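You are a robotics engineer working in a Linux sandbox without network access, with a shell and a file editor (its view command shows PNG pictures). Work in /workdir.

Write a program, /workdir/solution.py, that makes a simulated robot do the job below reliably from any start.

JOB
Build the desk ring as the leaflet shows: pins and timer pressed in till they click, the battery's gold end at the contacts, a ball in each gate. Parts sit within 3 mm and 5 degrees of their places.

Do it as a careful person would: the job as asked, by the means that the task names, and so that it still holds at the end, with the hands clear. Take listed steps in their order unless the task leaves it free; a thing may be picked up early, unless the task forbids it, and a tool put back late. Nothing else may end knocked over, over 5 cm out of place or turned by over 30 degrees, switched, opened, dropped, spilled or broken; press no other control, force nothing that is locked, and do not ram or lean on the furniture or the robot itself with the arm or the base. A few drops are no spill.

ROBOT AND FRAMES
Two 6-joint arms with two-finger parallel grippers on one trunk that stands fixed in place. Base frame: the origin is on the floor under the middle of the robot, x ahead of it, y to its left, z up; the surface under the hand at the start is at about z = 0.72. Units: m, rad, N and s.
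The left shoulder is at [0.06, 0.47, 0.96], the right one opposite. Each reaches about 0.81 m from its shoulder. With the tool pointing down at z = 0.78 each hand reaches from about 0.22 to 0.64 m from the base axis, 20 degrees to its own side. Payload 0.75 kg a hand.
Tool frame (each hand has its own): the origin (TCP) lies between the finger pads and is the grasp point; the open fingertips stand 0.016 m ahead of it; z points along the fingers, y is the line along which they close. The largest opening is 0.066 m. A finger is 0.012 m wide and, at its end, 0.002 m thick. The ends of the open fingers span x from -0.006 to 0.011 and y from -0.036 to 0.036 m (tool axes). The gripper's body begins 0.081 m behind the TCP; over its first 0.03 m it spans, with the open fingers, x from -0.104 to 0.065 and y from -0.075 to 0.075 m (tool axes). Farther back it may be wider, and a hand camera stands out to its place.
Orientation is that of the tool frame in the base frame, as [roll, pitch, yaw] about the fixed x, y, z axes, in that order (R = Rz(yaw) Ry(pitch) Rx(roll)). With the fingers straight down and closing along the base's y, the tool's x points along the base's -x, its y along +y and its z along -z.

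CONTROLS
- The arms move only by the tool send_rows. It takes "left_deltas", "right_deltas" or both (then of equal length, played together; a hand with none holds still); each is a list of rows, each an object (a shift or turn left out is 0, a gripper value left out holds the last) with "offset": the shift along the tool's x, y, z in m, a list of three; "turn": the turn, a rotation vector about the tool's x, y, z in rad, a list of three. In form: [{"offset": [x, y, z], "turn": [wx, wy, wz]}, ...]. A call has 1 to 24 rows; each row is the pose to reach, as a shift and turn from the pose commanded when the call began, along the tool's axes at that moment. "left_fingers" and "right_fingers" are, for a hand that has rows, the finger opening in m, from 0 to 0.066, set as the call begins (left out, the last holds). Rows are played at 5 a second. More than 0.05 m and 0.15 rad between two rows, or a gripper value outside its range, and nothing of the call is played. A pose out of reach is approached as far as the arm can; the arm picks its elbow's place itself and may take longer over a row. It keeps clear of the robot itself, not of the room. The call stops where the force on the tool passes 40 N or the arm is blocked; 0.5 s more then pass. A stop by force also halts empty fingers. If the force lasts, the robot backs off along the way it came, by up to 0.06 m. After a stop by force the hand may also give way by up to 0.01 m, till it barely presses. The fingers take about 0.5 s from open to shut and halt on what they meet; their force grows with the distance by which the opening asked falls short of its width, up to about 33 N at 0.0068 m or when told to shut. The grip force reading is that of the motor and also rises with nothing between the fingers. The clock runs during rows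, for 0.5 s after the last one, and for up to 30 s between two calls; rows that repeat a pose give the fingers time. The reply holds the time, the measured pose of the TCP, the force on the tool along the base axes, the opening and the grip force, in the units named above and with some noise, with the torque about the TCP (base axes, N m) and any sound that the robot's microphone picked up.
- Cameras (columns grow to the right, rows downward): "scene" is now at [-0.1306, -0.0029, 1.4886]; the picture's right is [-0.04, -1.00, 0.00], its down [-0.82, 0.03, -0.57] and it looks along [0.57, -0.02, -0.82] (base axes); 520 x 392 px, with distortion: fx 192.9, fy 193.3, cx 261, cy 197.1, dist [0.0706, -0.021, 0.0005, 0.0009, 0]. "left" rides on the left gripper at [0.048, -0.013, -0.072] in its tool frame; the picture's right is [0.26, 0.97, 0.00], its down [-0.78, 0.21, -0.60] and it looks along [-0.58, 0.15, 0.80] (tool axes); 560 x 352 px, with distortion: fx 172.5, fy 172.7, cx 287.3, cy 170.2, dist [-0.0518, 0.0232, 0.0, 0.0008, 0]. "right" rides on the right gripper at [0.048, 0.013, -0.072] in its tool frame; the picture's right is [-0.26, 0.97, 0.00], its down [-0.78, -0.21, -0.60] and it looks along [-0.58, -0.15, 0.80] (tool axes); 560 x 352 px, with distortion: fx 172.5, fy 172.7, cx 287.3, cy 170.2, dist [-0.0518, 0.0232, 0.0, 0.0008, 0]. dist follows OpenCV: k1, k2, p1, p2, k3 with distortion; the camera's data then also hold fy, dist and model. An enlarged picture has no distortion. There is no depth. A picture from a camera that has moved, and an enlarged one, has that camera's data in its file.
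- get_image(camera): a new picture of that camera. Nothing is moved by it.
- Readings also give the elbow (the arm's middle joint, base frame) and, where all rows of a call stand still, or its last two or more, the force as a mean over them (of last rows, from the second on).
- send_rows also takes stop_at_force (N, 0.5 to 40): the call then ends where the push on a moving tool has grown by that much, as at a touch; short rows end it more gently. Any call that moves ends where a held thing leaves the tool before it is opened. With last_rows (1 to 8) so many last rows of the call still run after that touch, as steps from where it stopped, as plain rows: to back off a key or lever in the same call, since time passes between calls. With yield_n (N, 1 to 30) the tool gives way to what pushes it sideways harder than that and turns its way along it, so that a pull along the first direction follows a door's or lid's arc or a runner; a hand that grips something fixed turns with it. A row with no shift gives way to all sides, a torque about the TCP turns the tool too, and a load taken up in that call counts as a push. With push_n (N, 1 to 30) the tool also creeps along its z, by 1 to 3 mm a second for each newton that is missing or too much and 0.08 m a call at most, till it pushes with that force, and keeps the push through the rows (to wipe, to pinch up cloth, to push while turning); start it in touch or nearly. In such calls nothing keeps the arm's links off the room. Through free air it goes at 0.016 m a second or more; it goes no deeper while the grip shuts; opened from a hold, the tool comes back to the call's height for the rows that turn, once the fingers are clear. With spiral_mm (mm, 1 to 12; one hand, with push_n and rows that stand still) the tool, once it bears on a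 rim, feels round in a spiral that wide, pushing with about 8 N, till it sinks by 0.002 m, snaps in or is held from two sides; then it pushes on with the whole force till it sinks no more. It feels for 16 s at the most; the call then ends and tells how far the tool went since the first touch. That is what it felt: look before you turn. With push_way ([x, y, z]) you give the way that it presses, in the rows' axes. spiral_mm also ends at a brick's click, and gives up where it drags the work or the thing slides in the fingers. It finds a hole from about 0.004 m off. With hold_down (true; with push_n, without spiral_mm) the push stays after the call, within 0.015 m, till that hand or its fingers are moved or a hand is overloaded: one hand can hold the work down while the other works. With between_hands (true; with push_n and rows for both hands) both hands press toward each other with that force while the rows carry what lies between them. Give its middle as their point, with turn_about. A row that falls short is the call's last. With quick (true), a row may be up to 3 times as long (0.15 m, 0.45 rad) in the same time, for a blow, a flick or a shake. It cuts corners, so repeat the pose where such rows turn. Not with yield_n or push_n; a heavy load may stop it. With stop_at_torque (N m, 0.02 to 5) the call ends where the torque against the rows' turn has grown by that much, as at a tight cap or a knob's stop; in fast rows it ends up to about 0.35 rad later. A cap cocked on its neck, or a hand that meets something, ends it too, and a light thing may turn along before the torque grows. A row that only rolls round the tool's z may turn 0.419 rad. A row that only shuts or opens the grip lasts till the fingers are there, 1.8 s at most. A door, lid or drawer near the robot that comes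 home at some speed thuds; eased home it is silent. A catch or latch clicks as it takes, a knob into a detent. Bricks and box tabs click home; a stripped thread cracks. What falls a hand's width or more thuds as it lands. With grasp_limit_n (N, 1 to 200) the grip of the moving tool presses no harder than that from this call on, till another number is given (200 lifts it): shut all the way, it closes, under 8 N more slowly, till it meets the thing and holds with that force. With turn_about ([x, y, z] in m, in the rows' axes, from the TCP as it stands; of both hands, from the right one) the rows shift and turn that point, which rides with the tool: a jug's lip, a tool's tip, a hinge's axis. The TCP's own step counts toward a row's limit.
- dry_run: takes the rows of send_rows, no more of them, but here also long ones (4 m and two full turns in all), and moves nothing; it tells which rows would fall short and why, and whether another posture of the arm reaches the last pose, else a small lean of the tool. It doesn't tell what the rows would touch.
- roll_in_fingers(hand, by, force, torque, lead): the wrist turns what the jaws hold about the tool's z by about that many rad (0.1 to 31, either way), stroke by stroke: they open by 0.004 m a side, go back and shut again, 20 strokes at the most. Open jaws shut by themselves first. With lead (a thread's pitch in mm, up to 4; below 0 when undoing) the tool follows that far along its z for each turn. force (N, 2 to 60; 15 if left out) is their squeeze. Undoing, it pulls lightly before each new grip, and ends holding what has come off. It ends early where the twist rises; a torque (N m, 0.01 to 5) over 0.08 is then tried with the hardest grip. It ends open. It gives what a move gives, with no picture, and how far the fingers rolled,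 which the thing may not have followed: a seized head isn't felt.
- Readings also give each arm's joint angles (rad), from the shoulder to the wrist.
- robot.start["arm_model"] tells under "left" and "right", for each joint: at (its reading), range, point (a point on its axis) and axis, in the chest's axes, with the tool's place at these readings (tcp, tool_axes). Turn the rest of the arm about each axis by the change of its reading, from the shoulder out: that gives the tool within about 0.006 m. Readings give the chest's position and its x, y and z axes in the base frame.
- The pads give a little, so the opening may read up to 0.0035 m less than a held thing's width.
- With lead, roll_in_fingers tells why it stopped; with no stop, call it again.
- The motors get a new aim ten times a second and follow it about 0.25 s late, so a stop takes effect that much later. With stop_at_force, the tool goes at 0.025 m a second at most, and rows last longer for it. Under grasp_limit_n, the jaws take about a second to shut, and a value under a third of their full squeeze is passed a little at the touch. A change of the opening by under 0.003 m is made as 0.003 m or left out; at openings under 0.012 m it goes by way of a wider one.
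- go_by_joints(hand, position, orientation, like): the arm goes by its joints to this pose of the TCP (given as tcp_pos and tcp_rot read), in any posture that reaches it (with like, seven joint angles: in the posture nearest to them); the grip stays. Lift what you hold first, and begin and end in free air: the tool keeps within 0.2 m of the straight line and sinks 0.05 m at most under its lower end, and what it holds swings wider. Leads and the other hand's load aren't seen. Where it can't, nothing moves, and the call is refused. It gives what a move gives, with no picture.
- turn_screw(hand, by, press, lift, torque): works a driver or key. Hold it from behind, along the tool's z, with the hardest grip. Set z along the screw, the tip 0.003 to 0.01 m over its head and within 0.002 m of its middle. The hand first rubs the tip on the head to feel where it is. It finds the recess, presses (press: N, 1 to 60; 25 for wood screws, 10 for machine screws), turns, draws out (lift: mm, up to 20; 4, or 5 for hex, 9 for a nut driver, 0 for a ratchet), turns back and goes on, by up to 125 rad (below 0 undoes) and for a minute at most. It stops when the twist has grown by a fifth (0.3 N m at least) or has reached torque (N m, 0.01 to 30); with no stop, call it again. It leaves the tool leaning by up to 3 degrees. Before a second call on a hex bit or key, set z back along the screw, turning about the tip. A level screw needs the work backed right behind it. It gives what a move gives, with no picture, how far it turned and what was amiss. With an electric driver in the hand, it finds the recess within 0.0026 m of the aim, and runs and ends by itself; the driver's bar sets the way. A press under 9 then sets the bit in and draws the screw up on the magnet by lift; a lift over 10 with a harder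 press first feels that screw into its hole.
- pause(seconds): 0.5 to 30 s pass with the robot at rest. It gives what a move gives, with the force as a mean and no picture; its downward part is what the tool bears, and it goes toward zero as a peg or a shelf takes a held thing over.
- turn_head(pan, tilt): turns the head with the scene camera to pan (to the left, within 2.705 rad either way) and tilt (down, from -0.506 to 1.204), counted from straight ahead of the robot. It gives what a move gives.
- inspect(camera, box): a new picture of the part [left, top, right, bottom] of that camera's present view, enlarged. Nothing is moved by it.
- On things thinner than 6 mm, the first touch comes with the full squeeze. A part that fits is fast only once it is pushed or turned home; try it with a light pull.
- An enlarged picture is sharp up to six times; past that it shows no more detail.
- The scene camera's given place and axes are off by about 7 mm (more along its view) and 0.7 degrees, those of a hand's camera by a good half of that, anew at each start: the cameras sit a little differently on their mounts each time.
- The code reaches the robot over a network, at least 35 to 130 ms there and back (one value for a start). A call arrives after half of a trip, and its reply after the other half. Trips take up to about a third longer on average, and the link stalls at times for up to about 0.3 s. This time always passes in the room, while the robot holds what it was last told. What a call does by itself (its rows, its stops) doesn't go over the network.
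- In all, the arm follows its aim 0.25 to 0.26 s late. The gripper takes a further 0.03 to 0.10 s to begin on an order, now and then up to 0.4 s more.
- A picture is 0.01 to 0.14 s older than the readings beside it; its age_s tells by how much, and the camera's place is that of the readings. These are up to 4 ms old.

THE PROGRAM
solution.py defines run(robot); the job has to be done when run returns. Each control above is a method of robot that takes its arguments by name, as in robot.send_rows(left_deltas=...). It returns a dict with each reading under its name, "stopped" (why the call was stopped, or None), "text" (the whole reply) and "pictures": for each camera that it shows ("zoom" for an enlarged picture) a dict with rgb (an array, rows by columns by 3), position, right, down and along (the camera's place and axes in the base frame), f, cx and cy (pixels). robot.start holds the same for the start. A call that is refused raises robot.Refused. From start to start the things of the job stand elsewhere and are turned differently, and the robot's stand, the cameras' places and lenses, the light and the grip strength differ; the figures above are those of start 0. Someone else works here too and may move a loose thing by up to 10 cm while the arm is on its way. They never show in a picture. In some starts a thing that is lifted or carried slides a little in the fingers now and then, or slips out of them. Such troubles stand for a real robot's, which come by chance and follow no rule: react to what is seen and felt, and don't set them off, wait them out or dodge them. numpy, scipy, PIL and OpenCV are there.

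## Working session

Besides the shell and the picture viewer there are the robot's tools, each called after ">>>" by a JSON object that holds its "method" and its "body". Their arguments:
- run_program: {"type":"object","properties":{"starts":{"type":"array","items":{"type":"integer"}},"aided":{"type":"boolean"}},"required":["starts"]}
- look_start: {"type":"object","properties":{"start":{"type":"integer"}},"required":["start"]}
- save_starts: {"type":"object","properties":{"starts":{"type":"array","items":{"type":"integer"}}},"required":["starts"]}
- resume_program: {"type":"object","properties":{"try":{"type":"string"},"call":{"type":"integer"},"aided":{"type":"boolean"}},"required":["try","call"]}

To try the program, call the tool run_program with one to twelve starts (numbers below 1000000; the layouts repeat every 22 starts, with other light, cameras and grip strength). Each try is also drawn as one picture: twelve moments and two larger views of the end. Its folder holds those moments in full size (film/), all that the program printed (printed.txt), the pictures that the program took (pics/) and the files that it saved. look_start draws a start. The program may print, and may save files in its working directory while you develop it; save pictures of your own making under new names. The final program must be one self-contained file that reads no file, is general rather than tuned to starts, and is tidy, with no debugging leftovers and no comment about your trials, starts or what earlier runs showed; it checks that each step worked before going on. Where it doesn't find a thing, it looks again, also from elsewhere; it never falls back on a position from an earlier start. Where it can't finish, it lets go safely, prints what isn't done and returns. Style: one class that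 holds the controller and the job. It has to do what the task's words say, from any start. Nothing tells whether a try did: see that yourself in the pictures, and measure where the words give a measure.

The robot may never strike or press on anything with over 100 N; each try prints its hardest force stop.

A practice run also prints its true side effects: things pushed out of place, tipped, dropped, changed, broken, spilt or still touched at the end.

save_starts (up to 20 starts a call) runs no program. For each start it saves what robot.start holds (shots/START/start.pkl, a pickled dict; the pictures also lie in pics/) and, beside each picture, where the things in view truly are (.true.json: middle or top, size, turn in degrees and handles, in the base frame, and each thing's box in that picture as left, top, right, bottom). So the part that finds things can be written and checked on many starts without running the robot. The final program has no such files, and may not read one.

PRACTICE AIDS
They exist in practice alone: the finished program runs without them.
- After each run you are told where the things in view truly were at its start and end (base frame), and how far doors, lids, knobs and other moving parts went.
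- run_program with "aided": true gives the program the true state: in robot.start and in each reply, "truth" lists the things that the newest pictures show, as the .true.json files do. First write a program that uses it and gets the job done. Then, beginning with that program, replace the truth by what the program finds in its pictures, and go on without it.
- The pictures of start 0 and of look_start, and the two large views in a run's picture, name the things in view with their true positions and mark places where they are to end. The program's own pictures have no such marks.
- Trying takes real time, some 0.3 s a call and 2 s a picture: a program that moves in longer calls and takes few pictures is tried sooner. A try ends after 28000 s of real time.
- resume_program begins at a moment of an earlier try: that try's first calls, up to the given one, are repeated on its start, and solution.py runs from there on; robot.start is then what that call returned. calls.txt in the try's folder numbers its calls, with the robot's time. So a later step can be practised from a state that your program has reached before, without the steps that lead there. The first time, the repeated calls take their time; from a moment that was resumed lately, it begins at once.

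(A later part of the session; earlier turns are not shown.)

```bash
cd /workdir; grep -h SCAN runs/029_*/log.txt; cat src/f_kin.py; cat tmp/dev.py; cat vt.py
```

```text
[57 119s] SCAN right 0.3 50 57 ['bat22@[0.3 0.2]', 'pin763@[0.6 0.5]', 'bal2'] 73
[65 150s] SCAN right 0.6 57 65 ['bat50@[0.3 0.2]', 'tim9', 'pin4', 'pin4', 'pin5'] 31
[72 190s] SCAN left 0.3 65 72 ['bat4', 'tim39@[ 0.3 -0.4]', 'pin4', 'pin4', 'pin2', 'bal3'] 40
[78 273s] SCAN left 0.6 72 78 ['tim39@[ 0.3 -0.4]', 'pin798@[0.3 0.5]', 'pin7'] 84
[58 119s] SCAN right 0.3 51 58 ['bat1', 'pin2', 'pin2', 'pin2', 'pin752@[0.6 0.6]', 'bal1', 'bal139@[ 0.3 -0.3]'] 73
[65 195s] SCAN right 0.6 58 65 ['pin5', 'pin5', 'pin5', 'pin6', 'bal135@[ 0.3 -0.3]', 'bal6'] 76
[72 240s] SCAN left 0.3 65 72 ['bat693@[ 0.3 -0.2]', 'tim36@[ 0.3 -0.2]', 'pin2', 'pin3', 'pin2', 'pin2', 'bal152@[ 0.3 -0.3]', 'bal204@[ 0.3 -0.3]'] 45
[78 280s] SCAN left 0.6 72 78 ['bat3', 'tim49@[ 0.3 -0.2]', 'pin4', 'pin8', 'bal226@[ 0.3 -0.4]'] 40
[57 123s] SCAN right 0.3 50 57 ['pin1', 'pin2', 'pin1', 'pin738@[0.6 0.7]', 'bal2', 'bal3'] 71
[64 165s] SCAN right 0.6 57 64 ['tim3', 'pin3', 'pin3', 'pin3', 'pin3', 'bal1', 'bal2'] 42
[71 233s] SCAN left 0.3 64 71 ['tim21@[ 0.4 -0.3]', 'pin365@[ 0.9 -0.3]', 'pin3', 'pin4', 'pin3', 'bal2', 'bal3'] 68
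[77 300s] SCAN left 0.6 71 77 ['bat3', 'pin7', 'pin6'] 67


# ---------------------------------------------------------------- arms

UPPER_ARM, FOREARM, HAND, BEND = np.hypot(0.3, 0.06), 0.3, 0.1997, np.arctan2(0.06, 0.3)
JOINT_RANGE = np.array([[-0.9, -1.0, 0.45, -2.2, 0.24, -2.97], [1.9, 1.208, 2.7, 2.2, 2.12, 2.97]])
STIFFNESS = np.array([200, 160, 220, 110, 110, 40])
PAD_OFFSET = shift(3.6 * MM, 0, 0.5 * MM) @ about('y', 0.0035)


def tool_at(arm, joints):
    """The tool pose that the robot reads at these joint angles."""
    q = np.moveaxis(joints, -1, 0)
    return (shift(arm.shoulder) @ about('z', arm.sign * q[0]) @ about('y', q[1] + BEND - np.pi / 2)
            @ shift(UPPER_ARM, 0, 0) @ about('y', q[2] - BEND) @ shift(FOREARM, 0, 0) @ about('x', arm.sign * q[3])
            @ about('y', q[4]) @ about('x', arm.sign * q[5]) @ about('y', np.pi / 2) @ shift(0, 0, HAND))


def joints_at(arm, tool):
    """The joint angles for a tool pose, with the elbow up; out of reach, the arm is stretched."""
    wrist = tool[..., :3, 3] - HAND * tool[..., :3, 2] - arm.shoulder
    span = np.linalg.norm(wrist, axis=-1)
    bearing = np.arctan2(wrist[..., 1], wrist[..., 0])
    rise = np.arccos(np.clip((UPPER_ARM ** 2 + span ** 2 - FOREARM ** 2) / (2 * UPPER_ARM * span), -1, 1))
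    shoulder = np.pi / 2 - BEND - np.arcsin(wrist[..., 2] / span) - rise
    elbow = BEND + np.arccos(np.clip((span ** 2 - UPPER_ARM ** 2 - FOREARM ** 2) / (2 * UPPER_ARM * FOREARM), -1, 1))
    rest = about('y', np.pi / 2 - shoulder - elbow) @ about('z', -bearing) @ tool @ about('y', -np.pi / 2)
    return np.stack([arm.sign * bearing, shoulder, elbow, arm.sign * np.arctan2(rest[..., 1, 0], -rest[..., 2, 0]),
                     np.arccos(np.clip(rest[..., 0, 0], -1, 1)),
                     arm.sign * np.arctan2(rest[..., 0, 1], rest[..., 0, 2])], -1)


def grip_at(arm, joints, error=None):
    """Where the fingers truly are: error holds the offsets of the six joints and of the shoulder's place."""
    error = arm.error if error is None else error
    return shift(error[6:]) @ tool_at(arm, joints + error[:6]) @ PAD_OFFSET


def joints_for(arm, grip):
    return joints_at(arm, shift(-arm.error[6:]) @ grip @ inverse(PAD_OFFSET)) - arm.error[:6]


def leeway(joints):
    """How far the joint nearest to the end of its usable range is from it."""
    return np.minimum(joints - JOINT_RANGE[0], JOINT_RANGE[1] - joints).min(-1)


def friction_lag(joints, way):
    """How far each joint stays off its aim after moving this way (-1 to 1): it sags, and friction holds it."""
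    upper, fore = np.sin(joints[1] + BEND), np.sin(joints[1] + joints[2])
    middle = np.array([0, 6 + 21 * upper, 2 + 5 * fore, 0, 0, 0])
    half = np.array([2.5, 5 + 16 * upper, 3 + 4 * fore, 2, 3.5, 2])
    return (middle - way * half) / 1000


def pushing(arm, joints, force):
    """The aim with which the tool, held up at these joints, pushes with this force."""
    places = tool_at(arm, joints + 1e-5 * np.eye(7, 6))[:, :3, 3]
    extra = (places[:6] - places[6]) / 1e-5 @ force / STIFFNESS
    return joints + extra - friction_lag(joints, np.clip(extra / 0.002, -1, 1))


def pointing(place, bearing, lean=0.0):
    """A grip pose with the fingers down, leaning toward the bearing that its camera looks along."""
    return shift(place) @ about('z', bearing) @ about('y', np.pi - lean)


def drawn_back(grip, distance):
    """A grip pose lifted along the faces that it closes on."""
    return shift(distance * unit(UP - grip[:3, 1] * grip[2, 1])) @ grip
# dev wrapper: logs calls, fits and poses
import glob,pickle,time,sys,os,traceback,resource,functools
os.environ['OMP_NUM_THREADS']='1'
_src=''.join(open(f).read() for f in sorted(glob.glob('/workdir/src/[a-y]_*.py')))
open('all.py','w').write(_src); exec(compile(_src,os.path.abspath('all.py'),'exec'))
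cv2.setNumThreads(1)
np.set_printoptions(precision=1,suppress=True,linewidth=200)
LOG=open('log.txt','w'); JOB=[None]; NF=[0]
def log(*a): print(f'[{JOB[0].ncall} {time.process_time():.0f}s]',*a,file=LOG,flush=True)
def d6(a,b,mid=np.zeros(3)):
    e=difference(a@shift(mid),b@shift(mid)); return f'{e[:3]*1e3}{e[3:]/DEG}'
def snap(views,shape,pose,tag):
    v=views[0]; im=np.clip(255*(v.rgb/255.)**(1/1.3),0,255).astype(np.uint8); im=cv2.resize(im,None,fx=2,fy=2,interpolation=cv2.INTER_CUBIC)
    ch=outline(v,shape,pose,500)[0]
    if len(ch):
        for p in (pixels_of(v,apply(pose,shape.points[ch]))+.5)*2-.5: cv2.circle(im,(int(p[0]*16),int(p[1]*16)),16,(0,255,255),-1,cv2.LINE_AA,4)
    os.makedirs('fits',exist_ok=True); cv2.imwrite(f'fits/{tag}.jpg',im[...,::-1],[1,80])
_refind=refind
def refind(views,shape,guess,*a,**k):
    f=_refind(views,shape,guess,*a,**k); j=JOB[0]; NF[0]+=1
    name=next((q.name for q in j.kinds+[j.tray.kind] if q.shape is shape),'board'); who=sys._getframe(1).f_code.co_name[8:]
    log(f'  fit#{NF[0]} {who} {name} q{f.quality:.2f} n{f.count}',d6(f.pose,guess,shape.middle))
    if who!='neighbours':
        snap(views,shape,f.pose,f'{NF[0]:03d}')
        if os.environ.get('KEEP') or f.quality<.7: pickle.dump(dict(views=[{x:y for x,y in vars(v).items() if x not in('tone','maps','hiding')} for v in views],hiding=[(s.triangles.astype(np.float32),s.middle,s.radius,p) for s,p in views[0].hiding],name=name,guess=guess,a=a,k=k,pose=f.pose,home=[(p.kind.name,p.seat) for p in j.parts if p.home]),open(f'fits/{NF[0]:03d}.pkl','wb'))
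    return f
_next=next_leg
def next_leg(*a):
    l=_next(*a)
    if l:
        G=l.part.pose@l.turn@l.hold
        log(f'LEG {l.part.kind.name} {l.arm.name} cost {l.cost:.1f} from {l.part.pose[:3,3]*1e3} tilt {np.arccos(-G[2,2].clip(-1,1))/DEG:.0f} w {l.width*1e3:.1f} hold {l.hold[:3,3]*1e3} skew {turn_of(l.skew)/DEG} to {l.to[:3,3]*1e3}')
    return l
class Dev(DeskRing):
    ncall=0
    def __init__(s,robot): JOB[0]=s; super().__init__(robot)
    def call(s,control,**k):
        r=super().call(control,**k); s.ncall+=1
        extra=[l.replace('the commanded pose is now the measured one','CM').replace('it sank and bears again, or is held from two sides','SANK').replace('tool went since the first touch','') for l in r['text'].split('\n') if not l.startswith(('time','left_','right_','chest','head pan','left joints','right joints','stops so far'))]
        if r.get('stopped') or extra and control not in('inspect','get_image'): log('  !!',control,bool(r.get('stopped')),' / '.join(extra)[:400])
        return r
    def line(s,arm,*g,**k):
        super().line(arm,*g,**k); log('  line',sys._getframe(1).f_code.co_name,d6(s.grip(arm),g[-1]),'F',np.array(s.reply[arm.name+'_contact_force']),f'w{s.opening(arm)*1e3:.1f}',k.get('push',''))
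    def send(s,arm,*a,**k):
        r=super().send(arm,*a,**k); f=sys._getframe(1)
        if f.f_code.co_name=='bear_down': log('  bear',f.f_locals['force'],d6(s.grip(arm),f.f_locals['goal']),'F',np.array(s.reply[arm.name+'_contact_force']))
        return r
    def pin_in_hole(s,arm,pose):
        old=s.seat_at; s.seat_at=lambda k,X,a:(s.report(Record(kind=k,pose=X,seat='held')),old(k,X,a))[1]
        try: return super().pin_in_hole(arm,pose)
        finally: del s.seat_at
    def travel(s,arm,g,**k):
        super().travel(arm,g,**k); log('  travel',arm.name,g[:3,3]*1e3,d6(s.grip(arm),g))
    def calibrate_camera(s,arm): super().calibrate_camera(arm); log('cam',arm.name,arm.camera_known)
    def calibrate_arm(s,arm): super().calibrate_arm(arm); log('arm',arm.name,arm.error*1e3)
    def survey(s):
        super().survey(); log('SURVEY edge',round(s.edge,3),'board',s.board.pose[:2,3]*1e3,round(heading(s.board.pose)/DEG),'missing',[k.name for k in s.kinds if s.missing(k)],[(p.kind.name[:4],*np.round(p.pose[:3,3]*1e3).astype(int).tolist()) for p in s.parts if not p.home and p.pose is not None])
    def note(s,t): log('TROUBLE',t,'' if isinstance(t,RuntimeError) else traceback.format_exc()); print(s.ncall,end=' '); super().note(t)
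    def all(s): s.build(); s.finish()
    def advance(s,kind):
        s.dump(); super().advance(kind)
    def check_put(s,arm,part):
        old=s.mark_home; s.mark_home=lambda p:(s.report(p),old(p))
        try: super().check_put(arm,part)
        finally: del s.mark_home
        if not part.home: s.report(part)
    def report(s,p):
        S=min((s.board.pose@x@t for x in p.kind.seats for t in p.kind.turns[:24]),key=lambda X:np.linalg.norm(difference(X,p.pose)*[1,1,1,.01,.01,.01]))
        log('PUT',p.kind.name,'seat',p.seat,d6(p.pose,S,p.kind.shape.middle))
    def dump(s):
        os.makedirs('state',exist_ok=True)
        pickle.dump(dict(arms=[{k:v for k,v in vars(a).items() if k!='holding'} for a in s.arms],fix=[t.pose for t in(s.board,s.tray,s.leaflet)],parts=[{**vars(p),'kind':p.kind.name} for p in s.parts],head=s.head_error,edge=s.edge,ys=np.flatnonzero(s.table[700]>=np.float32(TABLE))[[0,-1]]*MM+MAP_CORNER[1],last=[p is s.last for p in s.parts],pics={k:{**v,'rgb':v['rgb']*0} for k,v in s.robot.start['pictures'].items()} if not os.path.exists('state/pics.pkl') else None),open(f'state/{s.ncall}.pkl','wb'))
        if not os.path.exists('state/pics.pkl'): os.system(f'cp state/{s.ncall}.pkl state/pics.pkl')
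    def load(s,run,n):
        D=pickle.load(open(f'/workdir/runs/{run}/state/{n}.pkl','rb')); K={k.name:k for k in s.kinds}
        for a,d in zip(s.arms,D['arms']): vars(a).update(d)
        for t,X in zip((s.board,s.tray,s.leaflet),D['fix']): t.pose=X
        s.parts=[Record(**{**p,'kind':K[p['kind']]}) for p in D['parts']]; s.head_error,s.edge=D['head'],D['edge']; s.table=table_map(s.edge,*D['ys'])
        s.last=next((p for p,l in zip(s.parts,D['last']) if l),None); s.update_assembly(); s.ncall=n
        s.robot.start['pictures']=pickle.load(open(f'/workdir/runs/{run}/state/pics.pkl','rb'))['pics']
def guarded(f):
    try: f()
    except Exception: log(traceback.format_exc()); print(traceback.format_exc()[-200:])
    j=JOB[0]; print('calls',j.ncall,'cpu',round(time.process_time()),'MB',resource.getrusage(0).ru_maxrss//1024,'undone',[k.name for k in j.undone()])
"dev tools: load sources, pictures; overlay; fit model parameters"
import glob, json, os, sys, pickle
from PIL import Image
_src=''.join(open(_f).read() for _f in sorted(glob.glob('/workdir/src/[a-y]_*.py')))
open('/workdir/tmp/all.py','w').write(_src); exec(compile(_src,'/workdir/tmp/all.py','exec'))
np.set_printoptions(precision=4,suppress=True,linewidth=170)
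def loadpic(f):
    p=json.load(open(f[:-4]+'.json')); p['rgb']=np.array(Image.open(f).convert('RGB')); return p
def overlay(view,items,scale=2,crop=None,gain=1.0):
    im=np.clip(255*(view.rgb/255.)**(1/gain),0,255).astype(np.uint8)
    im=cv2.resize(im,None,fx=scale,fy=scale,interpolation=cv2.INTER_CUBIC)
    pts=[]
    for k,(shape,pose) in enumerate(items):
        ch,con=outline(view,shape,pose,1500)
        if len(ch)==0: continue
        px=(pixels_of(view,apply(pose,shape.points[ch]))+.5)*scale-.5; pts.append(px)
        for p in px: cv2.circle(im,(int(p[0]*16),int(p[1]*16)),12,[(0,255,255),(255,0,255),(255,255,0),(0,0,255)][k%4],-1,cv2.LINE_AA,4)
    if crop and pts:
        c=(pts[0].min(0)+pts[0].max(0))/2; H,W=im.shape[:2]
        x=int(np.clip(c[0]-crop[0]/2,0,max(0,W-crop[0]))); y=int(np.clip(c[1]-crop[1]/2,0,max(0,H-crop[1])))
        im=im[y:y+crop[1],x:x+crop[0]]
    return im
def sheet(ims,cols,out='/workdir/tmp/m.png',labels=None):
    h=max(i.shape[0] for i in ims); w=max(i.shape[1] for i in ims)
    M=np.zeros((h*((len(ims)+cols-1)//cols),w*cols,3),np.uint8)
    for k,i in enumerate(ims):
        i=np.ascontiguousarray(i)
        if labels: cv2.putText(i,str(labels[k]),(3,14),0,0.45,(255,0,0),1,cv2.LINE_AA)
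        M[k//cols*h:k//cols*h+i.shape[0],k%cols*w:k%cols*w+i.shape[1]]=i
    Image.fromarray(M).save(out)
def fitparams(build,P,free,views,poses,widths=(4,3,2,1.5,1,1),spacing=1.0,sig=3.0,psd=None):
    P=dict(P); P0=dict(P); poses=list(poses); pri=list(poses); n=len(free)
    for width in widths:
        S=make_shape(build(P),spacing)
        dC=[]
        for k in free:
            Q=dict(P); Q[k]+=0.01; dC.append((np.vstack([s[0] for s in build(Q)])*MM-S.corners)/0.01)
        N=n+6*len(views); H=np.eye(N)*1e-3; g=np.zeros(N); rs=[]
        H[:n,:n]=np.eye(n)/sig**2; g[:n]=[(P0[k]-P[k])/sig**2 for k in free]
        for j,(v,X) in enumerate(zip(views,poses)):
            if psd is not None:
                i=slice(n+6*j,n+6*j+6); W=np.diag(1/np.array(psd)**2); H[i,i]+=W; g[i]+=W@difference(pri[j],X)
            ch=outline(v,S,X,1500)[0]; pts=apply(X,S.points[ch])
            at,ac=project_edges(v,S,X,ch); off,w=match_edges(v,at,ac,width)
            sl=np.stack([np.einsum('ij,ij->i',pixels_of(v,pts+1e-5*a)-at,ac) for a in np.eye(3)],1)/1e-5
            J=np.zeros((len(ch),N)); J[:,n+6*j:n+6*j+6]=np.c_[sl,np.cross(pts-X[:3,3],sl)]
            e=S.edges[ch]; a=e[:,0].astype(int); b=e[:,1].astype(int); t=e[:,2:3]
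            for k in range(n): J[:,k]=np.einsum('ij,ij->i',(dC[k][a]*(1-t)+dC[k][b]*t)@X[:3,:3].T,sl)
            tr=w/(1+(off/(.7*width))**2)**2/(0.5*width)**2
            H+=J.T@(J*tr[:,None]); g+=J.T@(tr*off); rs.append(round(float((np.minimum(w*2,1)*np.exp(-.5*(off/.9)**2)).mean()),2))
        d=np.linalg.solve(H,g)
        for k in range(n): P[free[k]]+=d[k]
        poses=[displaced(X,d[n+6*j:n+6*j+6]) for j,X in enumerate(poses)]
    sd=np.sqrt(np.diag(np.linalg.inv(H)))
    print(rs,' '.join(f"{k}={P[k]:.2f}({sd[i]:.2f})" for i,k in enumerate(free)))
    return P,poses
def toolpose(r,h): return frame(Rotation.from_euler('xyz',r[h+'_tcp_rot']).as_matrix(),r[h+'_tcp_pos'])
def plot(series,title='',size=(400,260),line=False):
    im=np.full((size[1],size[0],3),255,np.uint8)
    X=np.concatenate([np.asarray(s[0],float) for s in series]); Y=np.concatenate([np.asarray(s[1],float) for s in series])
    lo=np.array([X.min(),Y.min()]); sp=np.maximum(np.array([X.max(),Y.max()])-lo,1e-9)
    px=lambda x,y:(int(40+(x-lo[0])/sp[0]*(size[0]-50)),int(size[1]-20-(y-lo[1])/sp[1]*(size[1]-35)))
    for k in(0,1):
        st=10**np.floor(np.log10(sp[k]/3)); st*=[1,2,5][int(sp[k]/st>8)+int(sp[k]/st>16)]
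        for t in np.arange(np.ceil(lo[k]/st),(lo[k]+sp[k])/st)*st:
            a,b=(px(t,lo[1]),px(t,lo[1]+sp[1])) if k==0 else (px(lo[0],t),px(lo[0]+sp[0],t))
            cv2.line(im,a,b,(220,220,220)); cv2.putText(im,f'{t:g}',(a[0]-8,a[1]+14) if k==0 else (0,a[1]+3),0,.33,(0,0,0),1,cv2.LINE_AA)
    for (x,y),c in zip(series,itertools.cycle([(0,0,255),(255,0,0),(0,150,0),(200,0,200),(0,170,170),(200,130,0)])):
        P=[px(a,b) for a,b in zip(x,y)]
        for p in P: cv2.circle(im,p,2,c,-1)
        if line: cv2.polylines(im,[np.array(P)],False,c,1)
    cv2.putText(im,title,(45,11),0,.4,(0,0,0),1,cv2.LINE_AA)
    return im
def loadviews(f):
    V=pickle.load(open(f,'rb'))['views']
    for d in V:
        v=Record(**d['view'],hiding=[(make_shape(finger_pair(d['w'][h]/MM,1),100),d['grip'][h]) for h in d['grip']])
        v.tone=cv2.GaussianBlur(v.rgb.astype(np.float32),(0,0),.6); v.maps=None; d['v']=v
    return V
def gam(im,g=1.5): return np.clip(255*(im/255.)**(1/g),0,255).astype(np.uint8)
def loadfit(f):
    d=pickle.load(open(f,'rb')); vs=[]
    for v in d['views']:
        v=Record(**v,maps=None,hiding=[(Record(triangles=t.astype(float),middle=m,radius=r),p) for t,m,r,p in d['hiding']]); v.tone=cv2.GaussianBlur(v.rgb.astype(np.float32),(0,0),.6); vs.append(v)
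    d['views']=vs; return d
def showfits(run,ks,cols=2,s=.7):
    d=glob.glob(f'/workdir/runs/{run}*')[0]
    sheet([cv2.resize(np.array(Image.open(f'{d}/fits/{k:03d}.jpg')),None,fx=s,fy=s,interpolation=cv2.INTER_AREA) for k in ks],cols,labels=ks)
def loadjob(run,n=None):
    "offline controller with the state dumped at call n (the last one before n)"
    d=glob.glob(f'/workdir/runs/{run}*')[0]; ns=sorted(int(f.split('/')[-1][:-4]) for f in glob.glob(d+'/state/[0-9]*.pkl')); n=max(k for k in ns if n is None or k<=n)
    D=pickle.load(open(f'{d}/state/{n}.pkl','rb')); s=DeskRing(Record(start={})); K={k.name:k for k in s.kinds}
    for a,x in zip(s.arms,D['arms']): vars(a).update(x)
    for t,X in zip((s.board,s.tray,s.leaflet),D['fix']): t.pose=X
    s.parts=[Record(**{**p,'kind':K[p['kind']]}) for p in D['parts']]; s.head_error,s.edge=D['head'],D['edge']; s.table=table_map(s.edge,*D['ys'])
    s.last=next((p for p,l in zip(s.parts,D['last']) if l),None); s.update_assembly(); s.K=K; s.dir=d; s.n=n; return s
def surveys(d):
    out=[]; cur=None
    for f in sorted(glob.glob(d+'/pics/*.png'),key=lambda f:int(f.split('/')[-1].split('_')[0])):
        if f.endswith('scene.png'): cur=[f]; out.append(cur)
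        elif f.endswith('zoom.png') and cur is not None and json.load(open(f[:-4]+'.json'))['position'][2]>1.3: cur.append(f)
        else: cur=None
    return [c for c in out if len(c)>3]
def surveyview(s,k):
    c=surveys(s.dir)[k]; pose=s.head_error@told_pose(loadpic(c[0]))
    v=overhead([make_view(loadpic(f),pose) for f in c[1:]],np.array([0.2,-0.68]),np.array([0.95,0.68])); v.rgb=v.tone.clip(0,255).astype(np.uint8); return v
```

```bash
cd /workdir; cat src/g_plan.py src/c_parts.py
```

```text
# ---------------------------------------------------------------- room to move

MAP_CORNER, MAP_SIZE = np.array([0.0, -0.75]), np.array([1000, 1500])
FINGER_ROOM = ((7 * MM, 5, 0.0), (5 * MM, 3, 0.8), (3.3 * MM, 2, 2.5), (2.5 * MM, 1, 6.0))
STOP_COST, FAIR_COST = 2.0, 15.0
SKEWS = [shift(0, 0, 0.0125) @ about('z', twist) @ about('x', tilt) @ shift(0, 0, -0.0125)
         for twist, tilt in itertools.product((0, -0.24, 0.24), (0, -0.17, 0.17))]
HAND_BODY = skin_of(make_shape([box(-30, 28, -75, 75, -115, -81, ''), box(34, 62, -26, 26, -95, -67, ''),
                                box(-108, -28, -24, 24, -135, -78, ''), box(-42, 42, -42, 42, -235, -115, '')]), 0.02)
FINGER = np.array([(x * (5 + back * (0.2 if x > 0 else 0.36)), start + slope * back, 16 - back)
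                   for back in (0, 2, 4, 7, 10, 13, 17, 21, 26, 32, 39, 47, 56, 67)
                   for x in (-1, -0.33, 0.33, 1) for start, slope in ((0, 0.1), (1.9, 0.45))]) * MM


def table_map(edge, right, left):
    """Heights of the bare table and the robot's stand; where the table's extent isn't known, they lie lower."""
    x, y = MAP_CORNER[:, None, None] + np.indices(MAP_SIZE) * MM
    heights = np.where((x > edge) & (y > right) & (y < left), TABLE, TABLE - 5 * MM)
    heights[x < 0.19] = 0.835
    heights[(x < 0.16) & (np.abs(np.abs(y) - 0.47) < 0.1)] = 1.0
    return heights.astype(np.float32)


def cells(points):
    index = np.clip(((points[..., :2] - MAP_CORNER) / MM + 0.5).astype(np.int32), 0, MAP_SIZE - 1)
    return index[..., 0], index[..., 1]


def ground_of(heights, things):
    """Height maps of the table with these things on it, their outlines widened by 0 to 12 mm."""
    heights = heights.copy()
    for thing in things:
        points = apply(thing.pose, thing.kind.skin)
        np.maximum.at(heights, cells(points), points[:, 2].astype(np.float32))
    ground = {0: cv2.morphologyEx(heights, cv2.MORPH_CLOSE, np.ones((3, 3)))}
    for margin in (1, 2, 3, 5):
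        ground[margin] = cv2.dilate(ground[0], disc(margin))
    ground[12] = cv2.dilate(ground[5], np.ones((13, 13)))
    return ground


def headroom(heights, poses, points):
    """For each pose, how far the lowest of the points is above the map."""
    world = points @ np.swapaxes(poses[:, :3, :3], 1, 2) + poses[:, None, :3, 3]
    return (world[..., 2] - heights[cells(world)]).min(1, initial=np.inf)


def fingers_at(openings):
    one = FINGER + np.multiply.outer(openings, (0, 0.5, 0))[..., None, :]
    return np.concatenate([one, one * (1, -1, 1)], -2)


def rate_grips(arm, grips, widths, ground):
    """How awkward each grip pose is (infinite where it can't be taken), and how wide to open for it."""
    costs, openings = np.full(len(grips), np.inf), np.zeros(len(grips))
    live = np.flatnonzero((grips[:, 2, 2] < -0.5) & (np.abs(grips[:, 2, 1]) < 0.6))
    low, high = (joints_for(arm, shift(0, 0, rise) @ grips[live]) for rise in (0, 0.06))
    slack = np.minimum(leeway(low), leeway(high))
    keep = (slack > 0) & (np.abs(high - low).max(1) < 0.7)
    live, slack, low = live[keep], slack[keep], low[keep]
    base = (3 * np.arccos(-grips[live, 2, 2].clip(-1, 1)) ** 2 + 8 * grips[live, 2, 1] ** 2
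            + 0.6 * np.maximum(-grips[live, 2, 0], 0) + 12 * np.maximum(0.25 - slack, 0) ** 2 * 4 + 0.15 * low[:, 3] ** 2)
    outward = unit((grips[live, :3, 3] - arm.shoulder) * (1, 1, 0)) - UP
    for spare, extra in ((4 * MM, 4), (9 * MM, 2)):
        base += extra * (leeway(joints_for(arm, shift(spare * outward) @ grips[live])) < 0)
    for pose in arm.mishaps:
        near = np.linalg.norm(grips[live, :2, 3] - pose[:2, 3], axis=1) < 0.06
        base += 2 * near * np.exp(4 * (np.einsum('kij,ij->k', grips[live, :3, :3], pose[:3, :3]) - 3))
    for start in range(0, len(live), 3000):
        chunk, cost = live[start:start + 3000], base[start:start + 3000]
        room = headroom(ground[12], grips[chunk], HAND_BODY)
        chunk, cost = chunk[room > 0.006], (cost + 100 * np.maximum(0.02 - room, 0))[room > 0.006]
        for gap, margin, extra in FINGER_ROOM:
            opening = np.minimum(widths[chunk] + 2 * gap, 0.0655)
            room = headroom(ground[margin], grips[chunk], fingers_at(opening))
            fits = room > 1.2 * MM
            costs[chunk[fits]] = (cost + extra + 500 * np.maximum(3.5 * MM - room, 0))[fits]
            openings[chunk[fits]] = opening[fits]
            chunk, cost = chunk[~fits], cost[~fits]
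    return costs, openings


def grip_table(arms, kind, poses, ground, skew=SKEWS[0]):
    """For each pose of a part, each arm and each grip: the least cost, with the opening and the turn that give it."""
    grips = np.array(poses)[:, None, None] @ kind.turns[:, None] @ (kind.grips.poses @ skew)
    widths = np.broadcast_to(kind.grips.widths, grips.shape[:3]).ravel()
    rated = np.array([rate_grips(arm, grips.reshape(-1, 4, 4), widths, ground) for arm in arms])
    costs, openings = np.moveaxis(rated.reshape(len(arms), 2, *grips.shape[:3]), (1, 2, 3), (0, 2, 1))
    turns = costs.argmin(0)
    return Record(costs=costs.min(0) + kind.grips.costs / 2, turns=turns,
                  openings=np.take_along_axis(openings, turns[None], 0)[0])


def resting_places(arms, kind, rests, ground):
    """Poses in which a part can be set down: level, clear of other things, and handy for both arms or for one."""
    places = lattice(0.21, 0.54, 0, step=0.015) + (0.44, 0, 0)
    support = cv2.erode(ground[0], disc(6))
    places[:, 2] = support[cells(places)]
    places = places[np.abs(places[:, 2:] - (TABLE, BOARD_TOP, TRAY_TOP)).min(1) < MM]
    reach = np.array([np.linalg.norm(places[:, :2] - arm.shoulder[:2], axis=1) for arm in arms])
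    wishes = [(reach.max(0), 3), (reach[0] + 2 * np.maximum(reach[1] - 0.62, 0), 2),
              (reach[1] + 2 * np.maximum(reach[0] - 0.62, 0), 2), *[(np.abs(r - 0.42), 1) for r in reach]]
    poses = []
    for rest, yaw in itertools.product(rests, np.arange(1 if kind.name == 'ball' else 24) * np.pi / 12):
        lying = about('z', yaw) @ rest
        outline = apply(lying, thinned(kind.footing, 150))
        spots = cells(places[:, None] + outline)
        clear = ((ground[12][spots].max(1) < places[:, 2] + MM) & (support[spots].min(1) > places[:, 2] - MM))
        for rank, count in wishes:
            for _ in range(count if len(rests) == 1 else 1):
                if clear.any():
                    place = places[np.where(clear, rank, np.inf).argmin()]
                    poses.append(shift(place) @ lying)
                    clear &= np.linalg.norm(places - place, axis=1) > 0.028
    return poses


def next_leg(arms, parts, grounds, goals, stops, ground):
    """Who takes which part how, and where to, on the cheapest way to the hardest goal that is fairly within reach.

    grounds holds the ground without each part; stops gives poses in which a part may be set down and taken anew.
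    A part that no hand can take squarely is taken a little askew, to be set down nearer."""
    kind, legs = parts[0].kind, []
    for skews, detour in ((SKEWS[:1], 0), (SKEWS[1:], 20)):
        sources = [(part, skew, grip_table(arms, kind, [part.pose], under, skew))
                   for part, under in zip(parts, grounds) for skew in skews]
        taking = np.concatenate([table.costs + 12 * np.linalg.norm(turn_of(skew)) for _, skew, table in sources])
        if taking.min() < np.inf:
            break
    placing, between, stopping = grip_table(arms, kind, goals, ground).costs + kind.grips.costs / 2, [], None
    for goal in np.argsort(-placing.min((1, 2))):
        onward, heads = placing[goal] + detour, np.full(placing.shape[1:], -1)
        if max(taking.min(), onward.min()) == np.inf:
            continue
        if (taking + onward).min() > taking.min() + placing[goal].min() + STOP_COST:
            between = between or stops()
            if between and stopping is None:
                stopping = grip_table(arms, kind, between, ground).costs
            for _ in range(2 if between else 0):
                via = stopping + (stopping + np.minimum(onward, placing[goal])).min((1, 2), keepdims=True) + STOP_COST
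                better = via.min(0) < onward
                onward[better], heads[better] = via.min(0)[better], via.argmin(0)[better]
        p, a, g = np.unravel_index((taking + onward).argmin(), taking.shape)
        if np.isfinite(taking[p, a, g] + onward[a, g]):
            part, skew, table = sources[p]
            legs.append(Record(part=part, arm=arms[a], turn=kind.turns[table.turns[0, a, g]], hold=kind.grips.poses[g],
                               skew=skew, width=kind.grips.widths[g], opening=table.openings[0, a, g],
                               cost=taking[p, a, g] + onward[a, g], to=goals[goal] if heads[a, g] < 0 else between[heads[a, g]]))
            if legs[-1].cost < FAIR_COST:
                break
    return min(legs, key=lambda leg: leg.cost, default=None)


# ---------------------------------------------------------------- the kit

TABLE, BOARD_TOP, TRAY_TOP = 0.72, 0.734, 0.74
HALF_TURN = about('z', np.pi)


def finger_pair(opening, margin=0.0, root=-90):
    """Both fingers in the grip frame; with a margin they are drawn that much too large."""
    m = margin
    side = [(5 + m, 16 + m), (15.3 + m, -35.9), (22.3 + m, -44), (23 + m, -62), (17, -66), (17, -90), (-22, -90),
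            (-29.1 - m, -51.6), (-5 - m, 16 + m)]
    if root > -90:
        side = [side[0], (5 + 0.1985 * (16 - root), root), (-5 - 0.357 * (16 - root), root), side[-1]]
    faces = [[(x, opening / 2 + start + slope * (16 - z), z) for x, z in side]
             for start, slope in ((-0.1 - m, 0.101), (1.8 + m, 0.45))]
    return [loft(np.array(faces) * (1, sign, 1), 'black') for sign in (1, -1)]


def track_section():
    channel = [(9 * np.cos(a), 28.85 - 9 * np.sin(a)) for a in np.linspace(0, np.pi, 9)]
    return [(-18, 0), (18, 0), (18, 23.7), (11.9, 28.85), *channel, (-11.9, 28.85), (-18, 23.7)]


def tenons(colour):
    tenon = loft([[(26.8, -5 + b, z), (37 - b, -8.35 + 1.3 * b, z), (37 - b, 8.35 - 1.3 * b, z), (26.8, 5 - b, z)]
                  for z, b in ((0, 0), (8, 0), (10.8, 1.8))], colour)
    return [tenon, moved(tenon, HALF_TURN)]


def gate_solids():
    pad = box(-6.8, 6.8, 18, 20.9, 11.3, 22.2, 'black')
    body = loft([[(x, y, z) for y, z in track_section()] for x in (-26.8, 26.8)], 'orange')
    return [body, pad, moved(pad, HALF_TURN)] + tenons('orange')


def coil_solids():
    level = shift(0, 0, 28.7) @ about('y', np.pi / 2)
    end = [moved(lathe([(17.8, 17.8), (17.8, 26.6)], 'black'), level), moved(decal(circle(8.7, 26.62), 'black'), level)]
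    winding = moved(lathe([(16, -17.8), (16, 17.8)], 'copper'), level)
    return [box(-26.8, 26.8, -18, 18, 0, 13.4, 'black'), winding] + end + [moved(s, HALF_TURN) for s in end] + tenons('black')


def curve_solids(colour):
    body = loft([[((70 + y) * np.sin(a), (70 + y) * np.cos(a) - 70, z) for y, z in track_section()]
                 for a in np.linspace(-44.75, 44.75, 15) * DEG], colour)
    eye = [(10.7 * np.cos(a), 34 + 10.7 * np.sin(a)) for a in np.linspace(-0.57, np.pi + 0.57, 15)]
    lug = loft([[(x, y, z) for x, y in [(9, 17), *eye, (-9, 17)]] for z in (0, 7.4)], colour)
    return [body, lug, decal(circle(4.2, 7.42, 0, 34), colour)]


def timer_solids():
    blades = [box(-9, end, y - 0.4, y + 0.4, 0, 7.5, 'steel') for end, y in ((9.3, 8.85), (1.1, -9.2))]
    return [box(-22.8, 22.8, -17.8, 17.8, 7.5, 22.6, 'purple'), decal(rectangle(-18.2, 18.2, -4.1, 8.8, 22.65), 'black'),
            decal(rectangle(-19.5, 19.5, 11.9, 15.9, 22.65), 'white')] + blades


def battery_solids():
    return [box(-23.8, 12.5, -12.7, 12.7, 0, 17.6, 'blue'), box(12.5, 23.8, -12.7, 12.7, 0, 17.6, 'gold')]


def pin_solids():
    return [lathe([(2.2, 0), (3.85, 2.3), (3.85, 17.3), (7.95, 17.3), (7.95, 31.7), (7, 32.8)], 'black')]


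def ball_solids():
    return [lathe([(8.03 * np.sin(a), -8.03 * np.cos(a)) for a in np.linspace(0.1, np.pi - 0.1, 12)], 'steel')]


TRAY_PINS = [(x, 24.8) for x in (-89.6, -41.6, 6.4, 54.4)]
TRAY_BALLS = [(x, -27.6) for x in (-64.5, -17)]


def tray_solids():
    holes = [decal(circle(4.3, 20.02, x, y), 'black') for x, y in TRAY_PINS + TRAY_BALLS]
    return [box(-115, 115, -50, 50, 0, 20, 'yellow'), decal(rectangle(65, 85, -35, -15, 20.02), 'black')] + holes


def board_solids():
    solids = [box(-122, 122, -122, 122, -14, 0, 'wood')]
    for k, colour in enumerate(('black', 'orange') * 2):
        solids += [moved(solid, about('z', k * np.pi / 2))
                   for solid in (box(-11, 11, 91, 103, 0, 6, colour), decal(circle(4, 0.02, 100.5, 100.5), 'black'))]
    solids += [box(-18, 18, 14, 49.5, 0, 9.8, 'slate'), decal(rectangle(-15.1, 15.1, 45.8, 49.4, 9.85), 'white'),
               decal(rectangle(-10, 10, 39.1, 41.6, 9.85), 'black'), decal(rectangle(-9.8, 2.1, 21.1, 23.7, 9.85), 'black')]
    walls = ((0, 0), (0, 7.7), (1.15, 7.7), (4, 6.4), (4, 0))
    solids += [loft([rectangle(-28.7 + i, 28.7 - i, -51.6 + i, -16.2 - i, z) for i, z in walls], 'black', caps=False)]
    return solids + [box(28.7, 37.8, y, y + 7.8, 0, 6.6, 'gold') for y in (-44.7, -30.9)]


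def leaflet_solids():
    panels = [decal(rectangle(-93, -6, *span, 0.02), 'white') for span in ((-204, -102), (-102, 51), (51, 204))]
    return [moved(solid, about('y', 120 * DEG) @ about('x', np.pi)) for solid in [box(-297, 0, -210, 210, -4, 0, 'white')] + panels]


def resting_poses(shape, centre):
    """The ways in which a shape can lie on a level top, the one with the broadest footing first."""
    hull, footing = ConvexHull(shape.corners), {}
    for triangle, plane in zip(shape.corners[hull.simplices], hull.equations):
        sides = np.cross(np.roll(triangle, -1, 0) - triangle, centre - triangle) @ plane[:3]
        area, stable = footing.get(key := tuple(np.round(plane[:3], 2) + 0.0), (0, False))
        footing[key] = area + abs(sides.sum()), stable or sides.min() * sides.max() >= -1e-14
    rests = []
    for normal, (area, stable) in sorted(footing.items(), key=lambda item: -item[1][0]):
        if stable and area > 2e-4 and all(rest[2, :3] @ normal > -0.9 for rest in rests):
            rests.append(frame(turn_between(unit(np.array(normal) + (0, 1e-9, 0)), -UP)))
    return rests


def grips_of(skin, pinches, reach, signs):
    """All grips round the pinches (point, closing axis, width, cost) in which only the pads meet the part."""
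    poses, widths, costs = [], [], []
    for point, axis, width, cost in pinches:
        for y, angle in itertools.product(np.outer(signs, axis), np.arange(48) * np.pi / 24):
            z = turn(y * angle) @ unit(np.cross(y, np.cross(y, UP + 1e-9)))
            pose = frame(np.c_[np.cross(y, z), y, z], (np.array(point) - (16 - reach) * z) * MM)
            px, py, pz = apply(inverse(pose), skin).T / MM
            back, aside = 16 - pz, np.abs(py) - width / 2
            if not ((back > -1) & (px < 6.5 + 0.2 * back) & (px > -6.5 - 0.36 * back) & (aside > 0.9 + 0.1 * back)
                    & (aside < 8 + 0.45 * back) | (back > 70) & (np.abs(py) < 75) & (np.abs(px) < 40)).any():
                poses.append(pose), widths.append(width * MM), costs.append(cost)
    return Record(poses=np.array(poses), widths=np.array(widths), costs=np.array(costs))


def make_kind(name, colour, solids, seats=(), pinches=(), turns=(np.eye(4),), centre=None, rests=None, reach=3.5,
              entry=(), release=0.0, nests=(), waits=()):
    """A kind of part.

    seats: its places on the board; nests: its places in the tray; waits: where on the board it can wait beside a seat;
    turns: the turns that leave it looking the same; entry: the points (mm from the seat) by which it goes in;
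    release: how far above the seat it is let go."""
    shape = make_shape(solids, {'pin': 0.9, 'ball': 0.7}.get(name, 1.5 if pinches else 2.5))
    centre = shape.middle if centre is None else np.array(centre) * MM
    rests = [np.eye(4)] + [r for r in resting_poses(shape, centre) if r[2, 2] < 0.99] if rests is None else rests
    skin, footing = skin_of(shape, 1.5 * MM), skin_of(shape, 3 * MM)
    rests = [shift(np.r_[-apply(r, shape.middle)[:2], -apply(r, footing)[:, 2].min()]) @ r for r in rests]
    return Record(name=name, colour=colour, solids=solids, shape=shape, skin=skin, footing=footing, centre=centre,
                  rests=rests, seats=seats, nests=nests, waits=waits, turns=np.array(turns), entry=np.array(entry) * MM,
                  release=release, grips=grips_of(skin, pinches, reach, (1, -1) if len(turns) == 1 else (1,)) if pinches else None)


def make_kit():
    """The kinds of things: board, tray, leaflet, and the parts in the order of the leaflet's steps."""
    x, y = (1, 0, 0), (0, 1, 0)
    both_ways = np.eye(4), HALF_TURN
    sides = [about('z', k * np.pi / 2) @ shift(0, 0.097, 0) for k in range(4)]
    corners = [about('z', (k - 0.5) * np.pi / 2) @ shift(0, 0.027 * np.sqrt(2) + 0.07, 0) for k in range(4)]
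    round_coil = [((along, 0, 28.7), (0, np.cos(a), np.sin(a)), width, 0.4 + abs(along) / 25 + 2 * abs(a))
                  for along, width in ((0, 32), (-22, 35.6), (22, 35.6)) for a in np.arange(-2, 3) * 17 * DEG]
    coil_ends = [((0, 13 * np.sin(a), 28.7 + 13 * np.cos(a)), x, 53.3, 1.0) for a in np.arange(8) * 45 * DEG]
    along_curve = [((70 * np.sin(a), 70 * np.cos(a) - 70, 17.5), (np.sin(a), np.cos(a), 0), 36.3, 4 * a * a)
                   for a in np.arange(-4, 5) * 9 * DEG]
    ball_turns = [about('z', a * DEG) @ about('y', b * DEG) @ about('x', c * DEG)
                  for a in np.arange(48) * 7.5 for b in (-45, *range(-30, 31, 10)) for c in (-12, 0, 12)]
    parts = [
        make_kind('coil block', 'copper', coil_solids(), sides[::2], turns=both_ways, centre=(0, 0, 22), entry=[(0, 0, 9)],
                  pinches=round_coil + coil_ends + [((0, 0, 10), y, 36, 0)]),
        make_kind('gate block', 'orange', gate_solids(), sides[1::2], turns=both_ways, centre=(0, 0, 12), entry=[(0, 0, 9)],
                  pinches=[((0, 0, 17.5), y, 41.8, 0), ((0, 0, 17), x, 53.6, 0.6),
                           ((-19, 0, 18), y, 36, 1.2), ((19, 0, 18), y, 36, 1.2)]),
        *[make_kind(f'{colour} curve', colour, curve_solids(colour), corners[k::2], along_curve, centre=(0, -5, 12),
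                    entry=[(0, 7, 47), (0, 7, 17), (0, 3.5, 15.5), (0, 0.7, 14.5)], waits=corners @ shift(0, 0.022, 0))
          for k, colour in enumerate(('grey', 'green'))],
        make_kind('pin', 'black', pin_solids(), [c @ shift(0, 0.034, -0.0099) for c in corners],
                  [((0, 0, 24.5), y, 15.6, 0), ((0, 0, 28.5), y, 15.6, 0.3), ((0, 0, 16.35), UP, 32.7, 2), ((0, 0, 7), y, 7.7, 4)],
                  about('z', np.arange(24) * np.pi / 12), (0, 0, 22), [about('y', np.pi / 2), about('y', np.pi)], reach=4,
                  entry=[(0, 0, 20)], release=8 * MM, nests=[shift(np.array([*hole, 2.7]) * MM) for hole in TRAY_PINS]),
        make_kind('timer', 'purple', timer_solids(), [shift(0, 0.0316, 0.0023)], centre=(0, 0, 15), entry=[(0, 0, 11)],
                  pinches=[((0, 0, 16), y, 36, 0), ((0, 0, 16), x, 46, 0.1)],
                  nests=shift(0.075, -0.025, 0.012) @ about('z', np.arange(4) * np.pi / 2)),
        make_kind('battery', 'blue', battery_solids(), [shift(0, -0.0339, 0)], entry=[(0, 0, 11)],
                  pinches=[((0, 0, z), axis, width, 0.1 * (z - 9)) for axis, width in ((y, 26), (x, 48)) for z in (9, 14.5)],
                  release=1.5 * MM),
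        make_kind('ball', 'steel', ball_solids(), [s @ shift(0, 0, 0.0279) for s in sides[1::2]], [((0, 0, 0), y, 16, 0)],
                  ball_turns, rests=[np.eye(4)], reach=3, entry=[(0, 0, 14)], release=2 * MM)]
    straight = parts[-1].grips.poses[:, 2, 2] < -0.999
    parts[-1].grips = Record(**{key: values[straight][:1] for key, values in vars(parts[-1].grips).items()})
    handles = [((0, 31.8, 7.5), x, 36, 0.2), ((0, 31.8, 7.5), y, 35.5, 0.2), ((0, -33.9, 6.5), y, 35.4, 0)]
    board = make_kind('board', 'wood', board_solids(), pinches=handles, centre=(0, 0, 0), rests=[np.eye(4)], reach=2.5)
    tray = make_kind('tray', 'yellow', tray_solids(), rests=[np.eye(4)])
    return board, tray, make_kind('leaflet', 'white', leaflet_solids(), rests=[np.eye(4)]), parts
```

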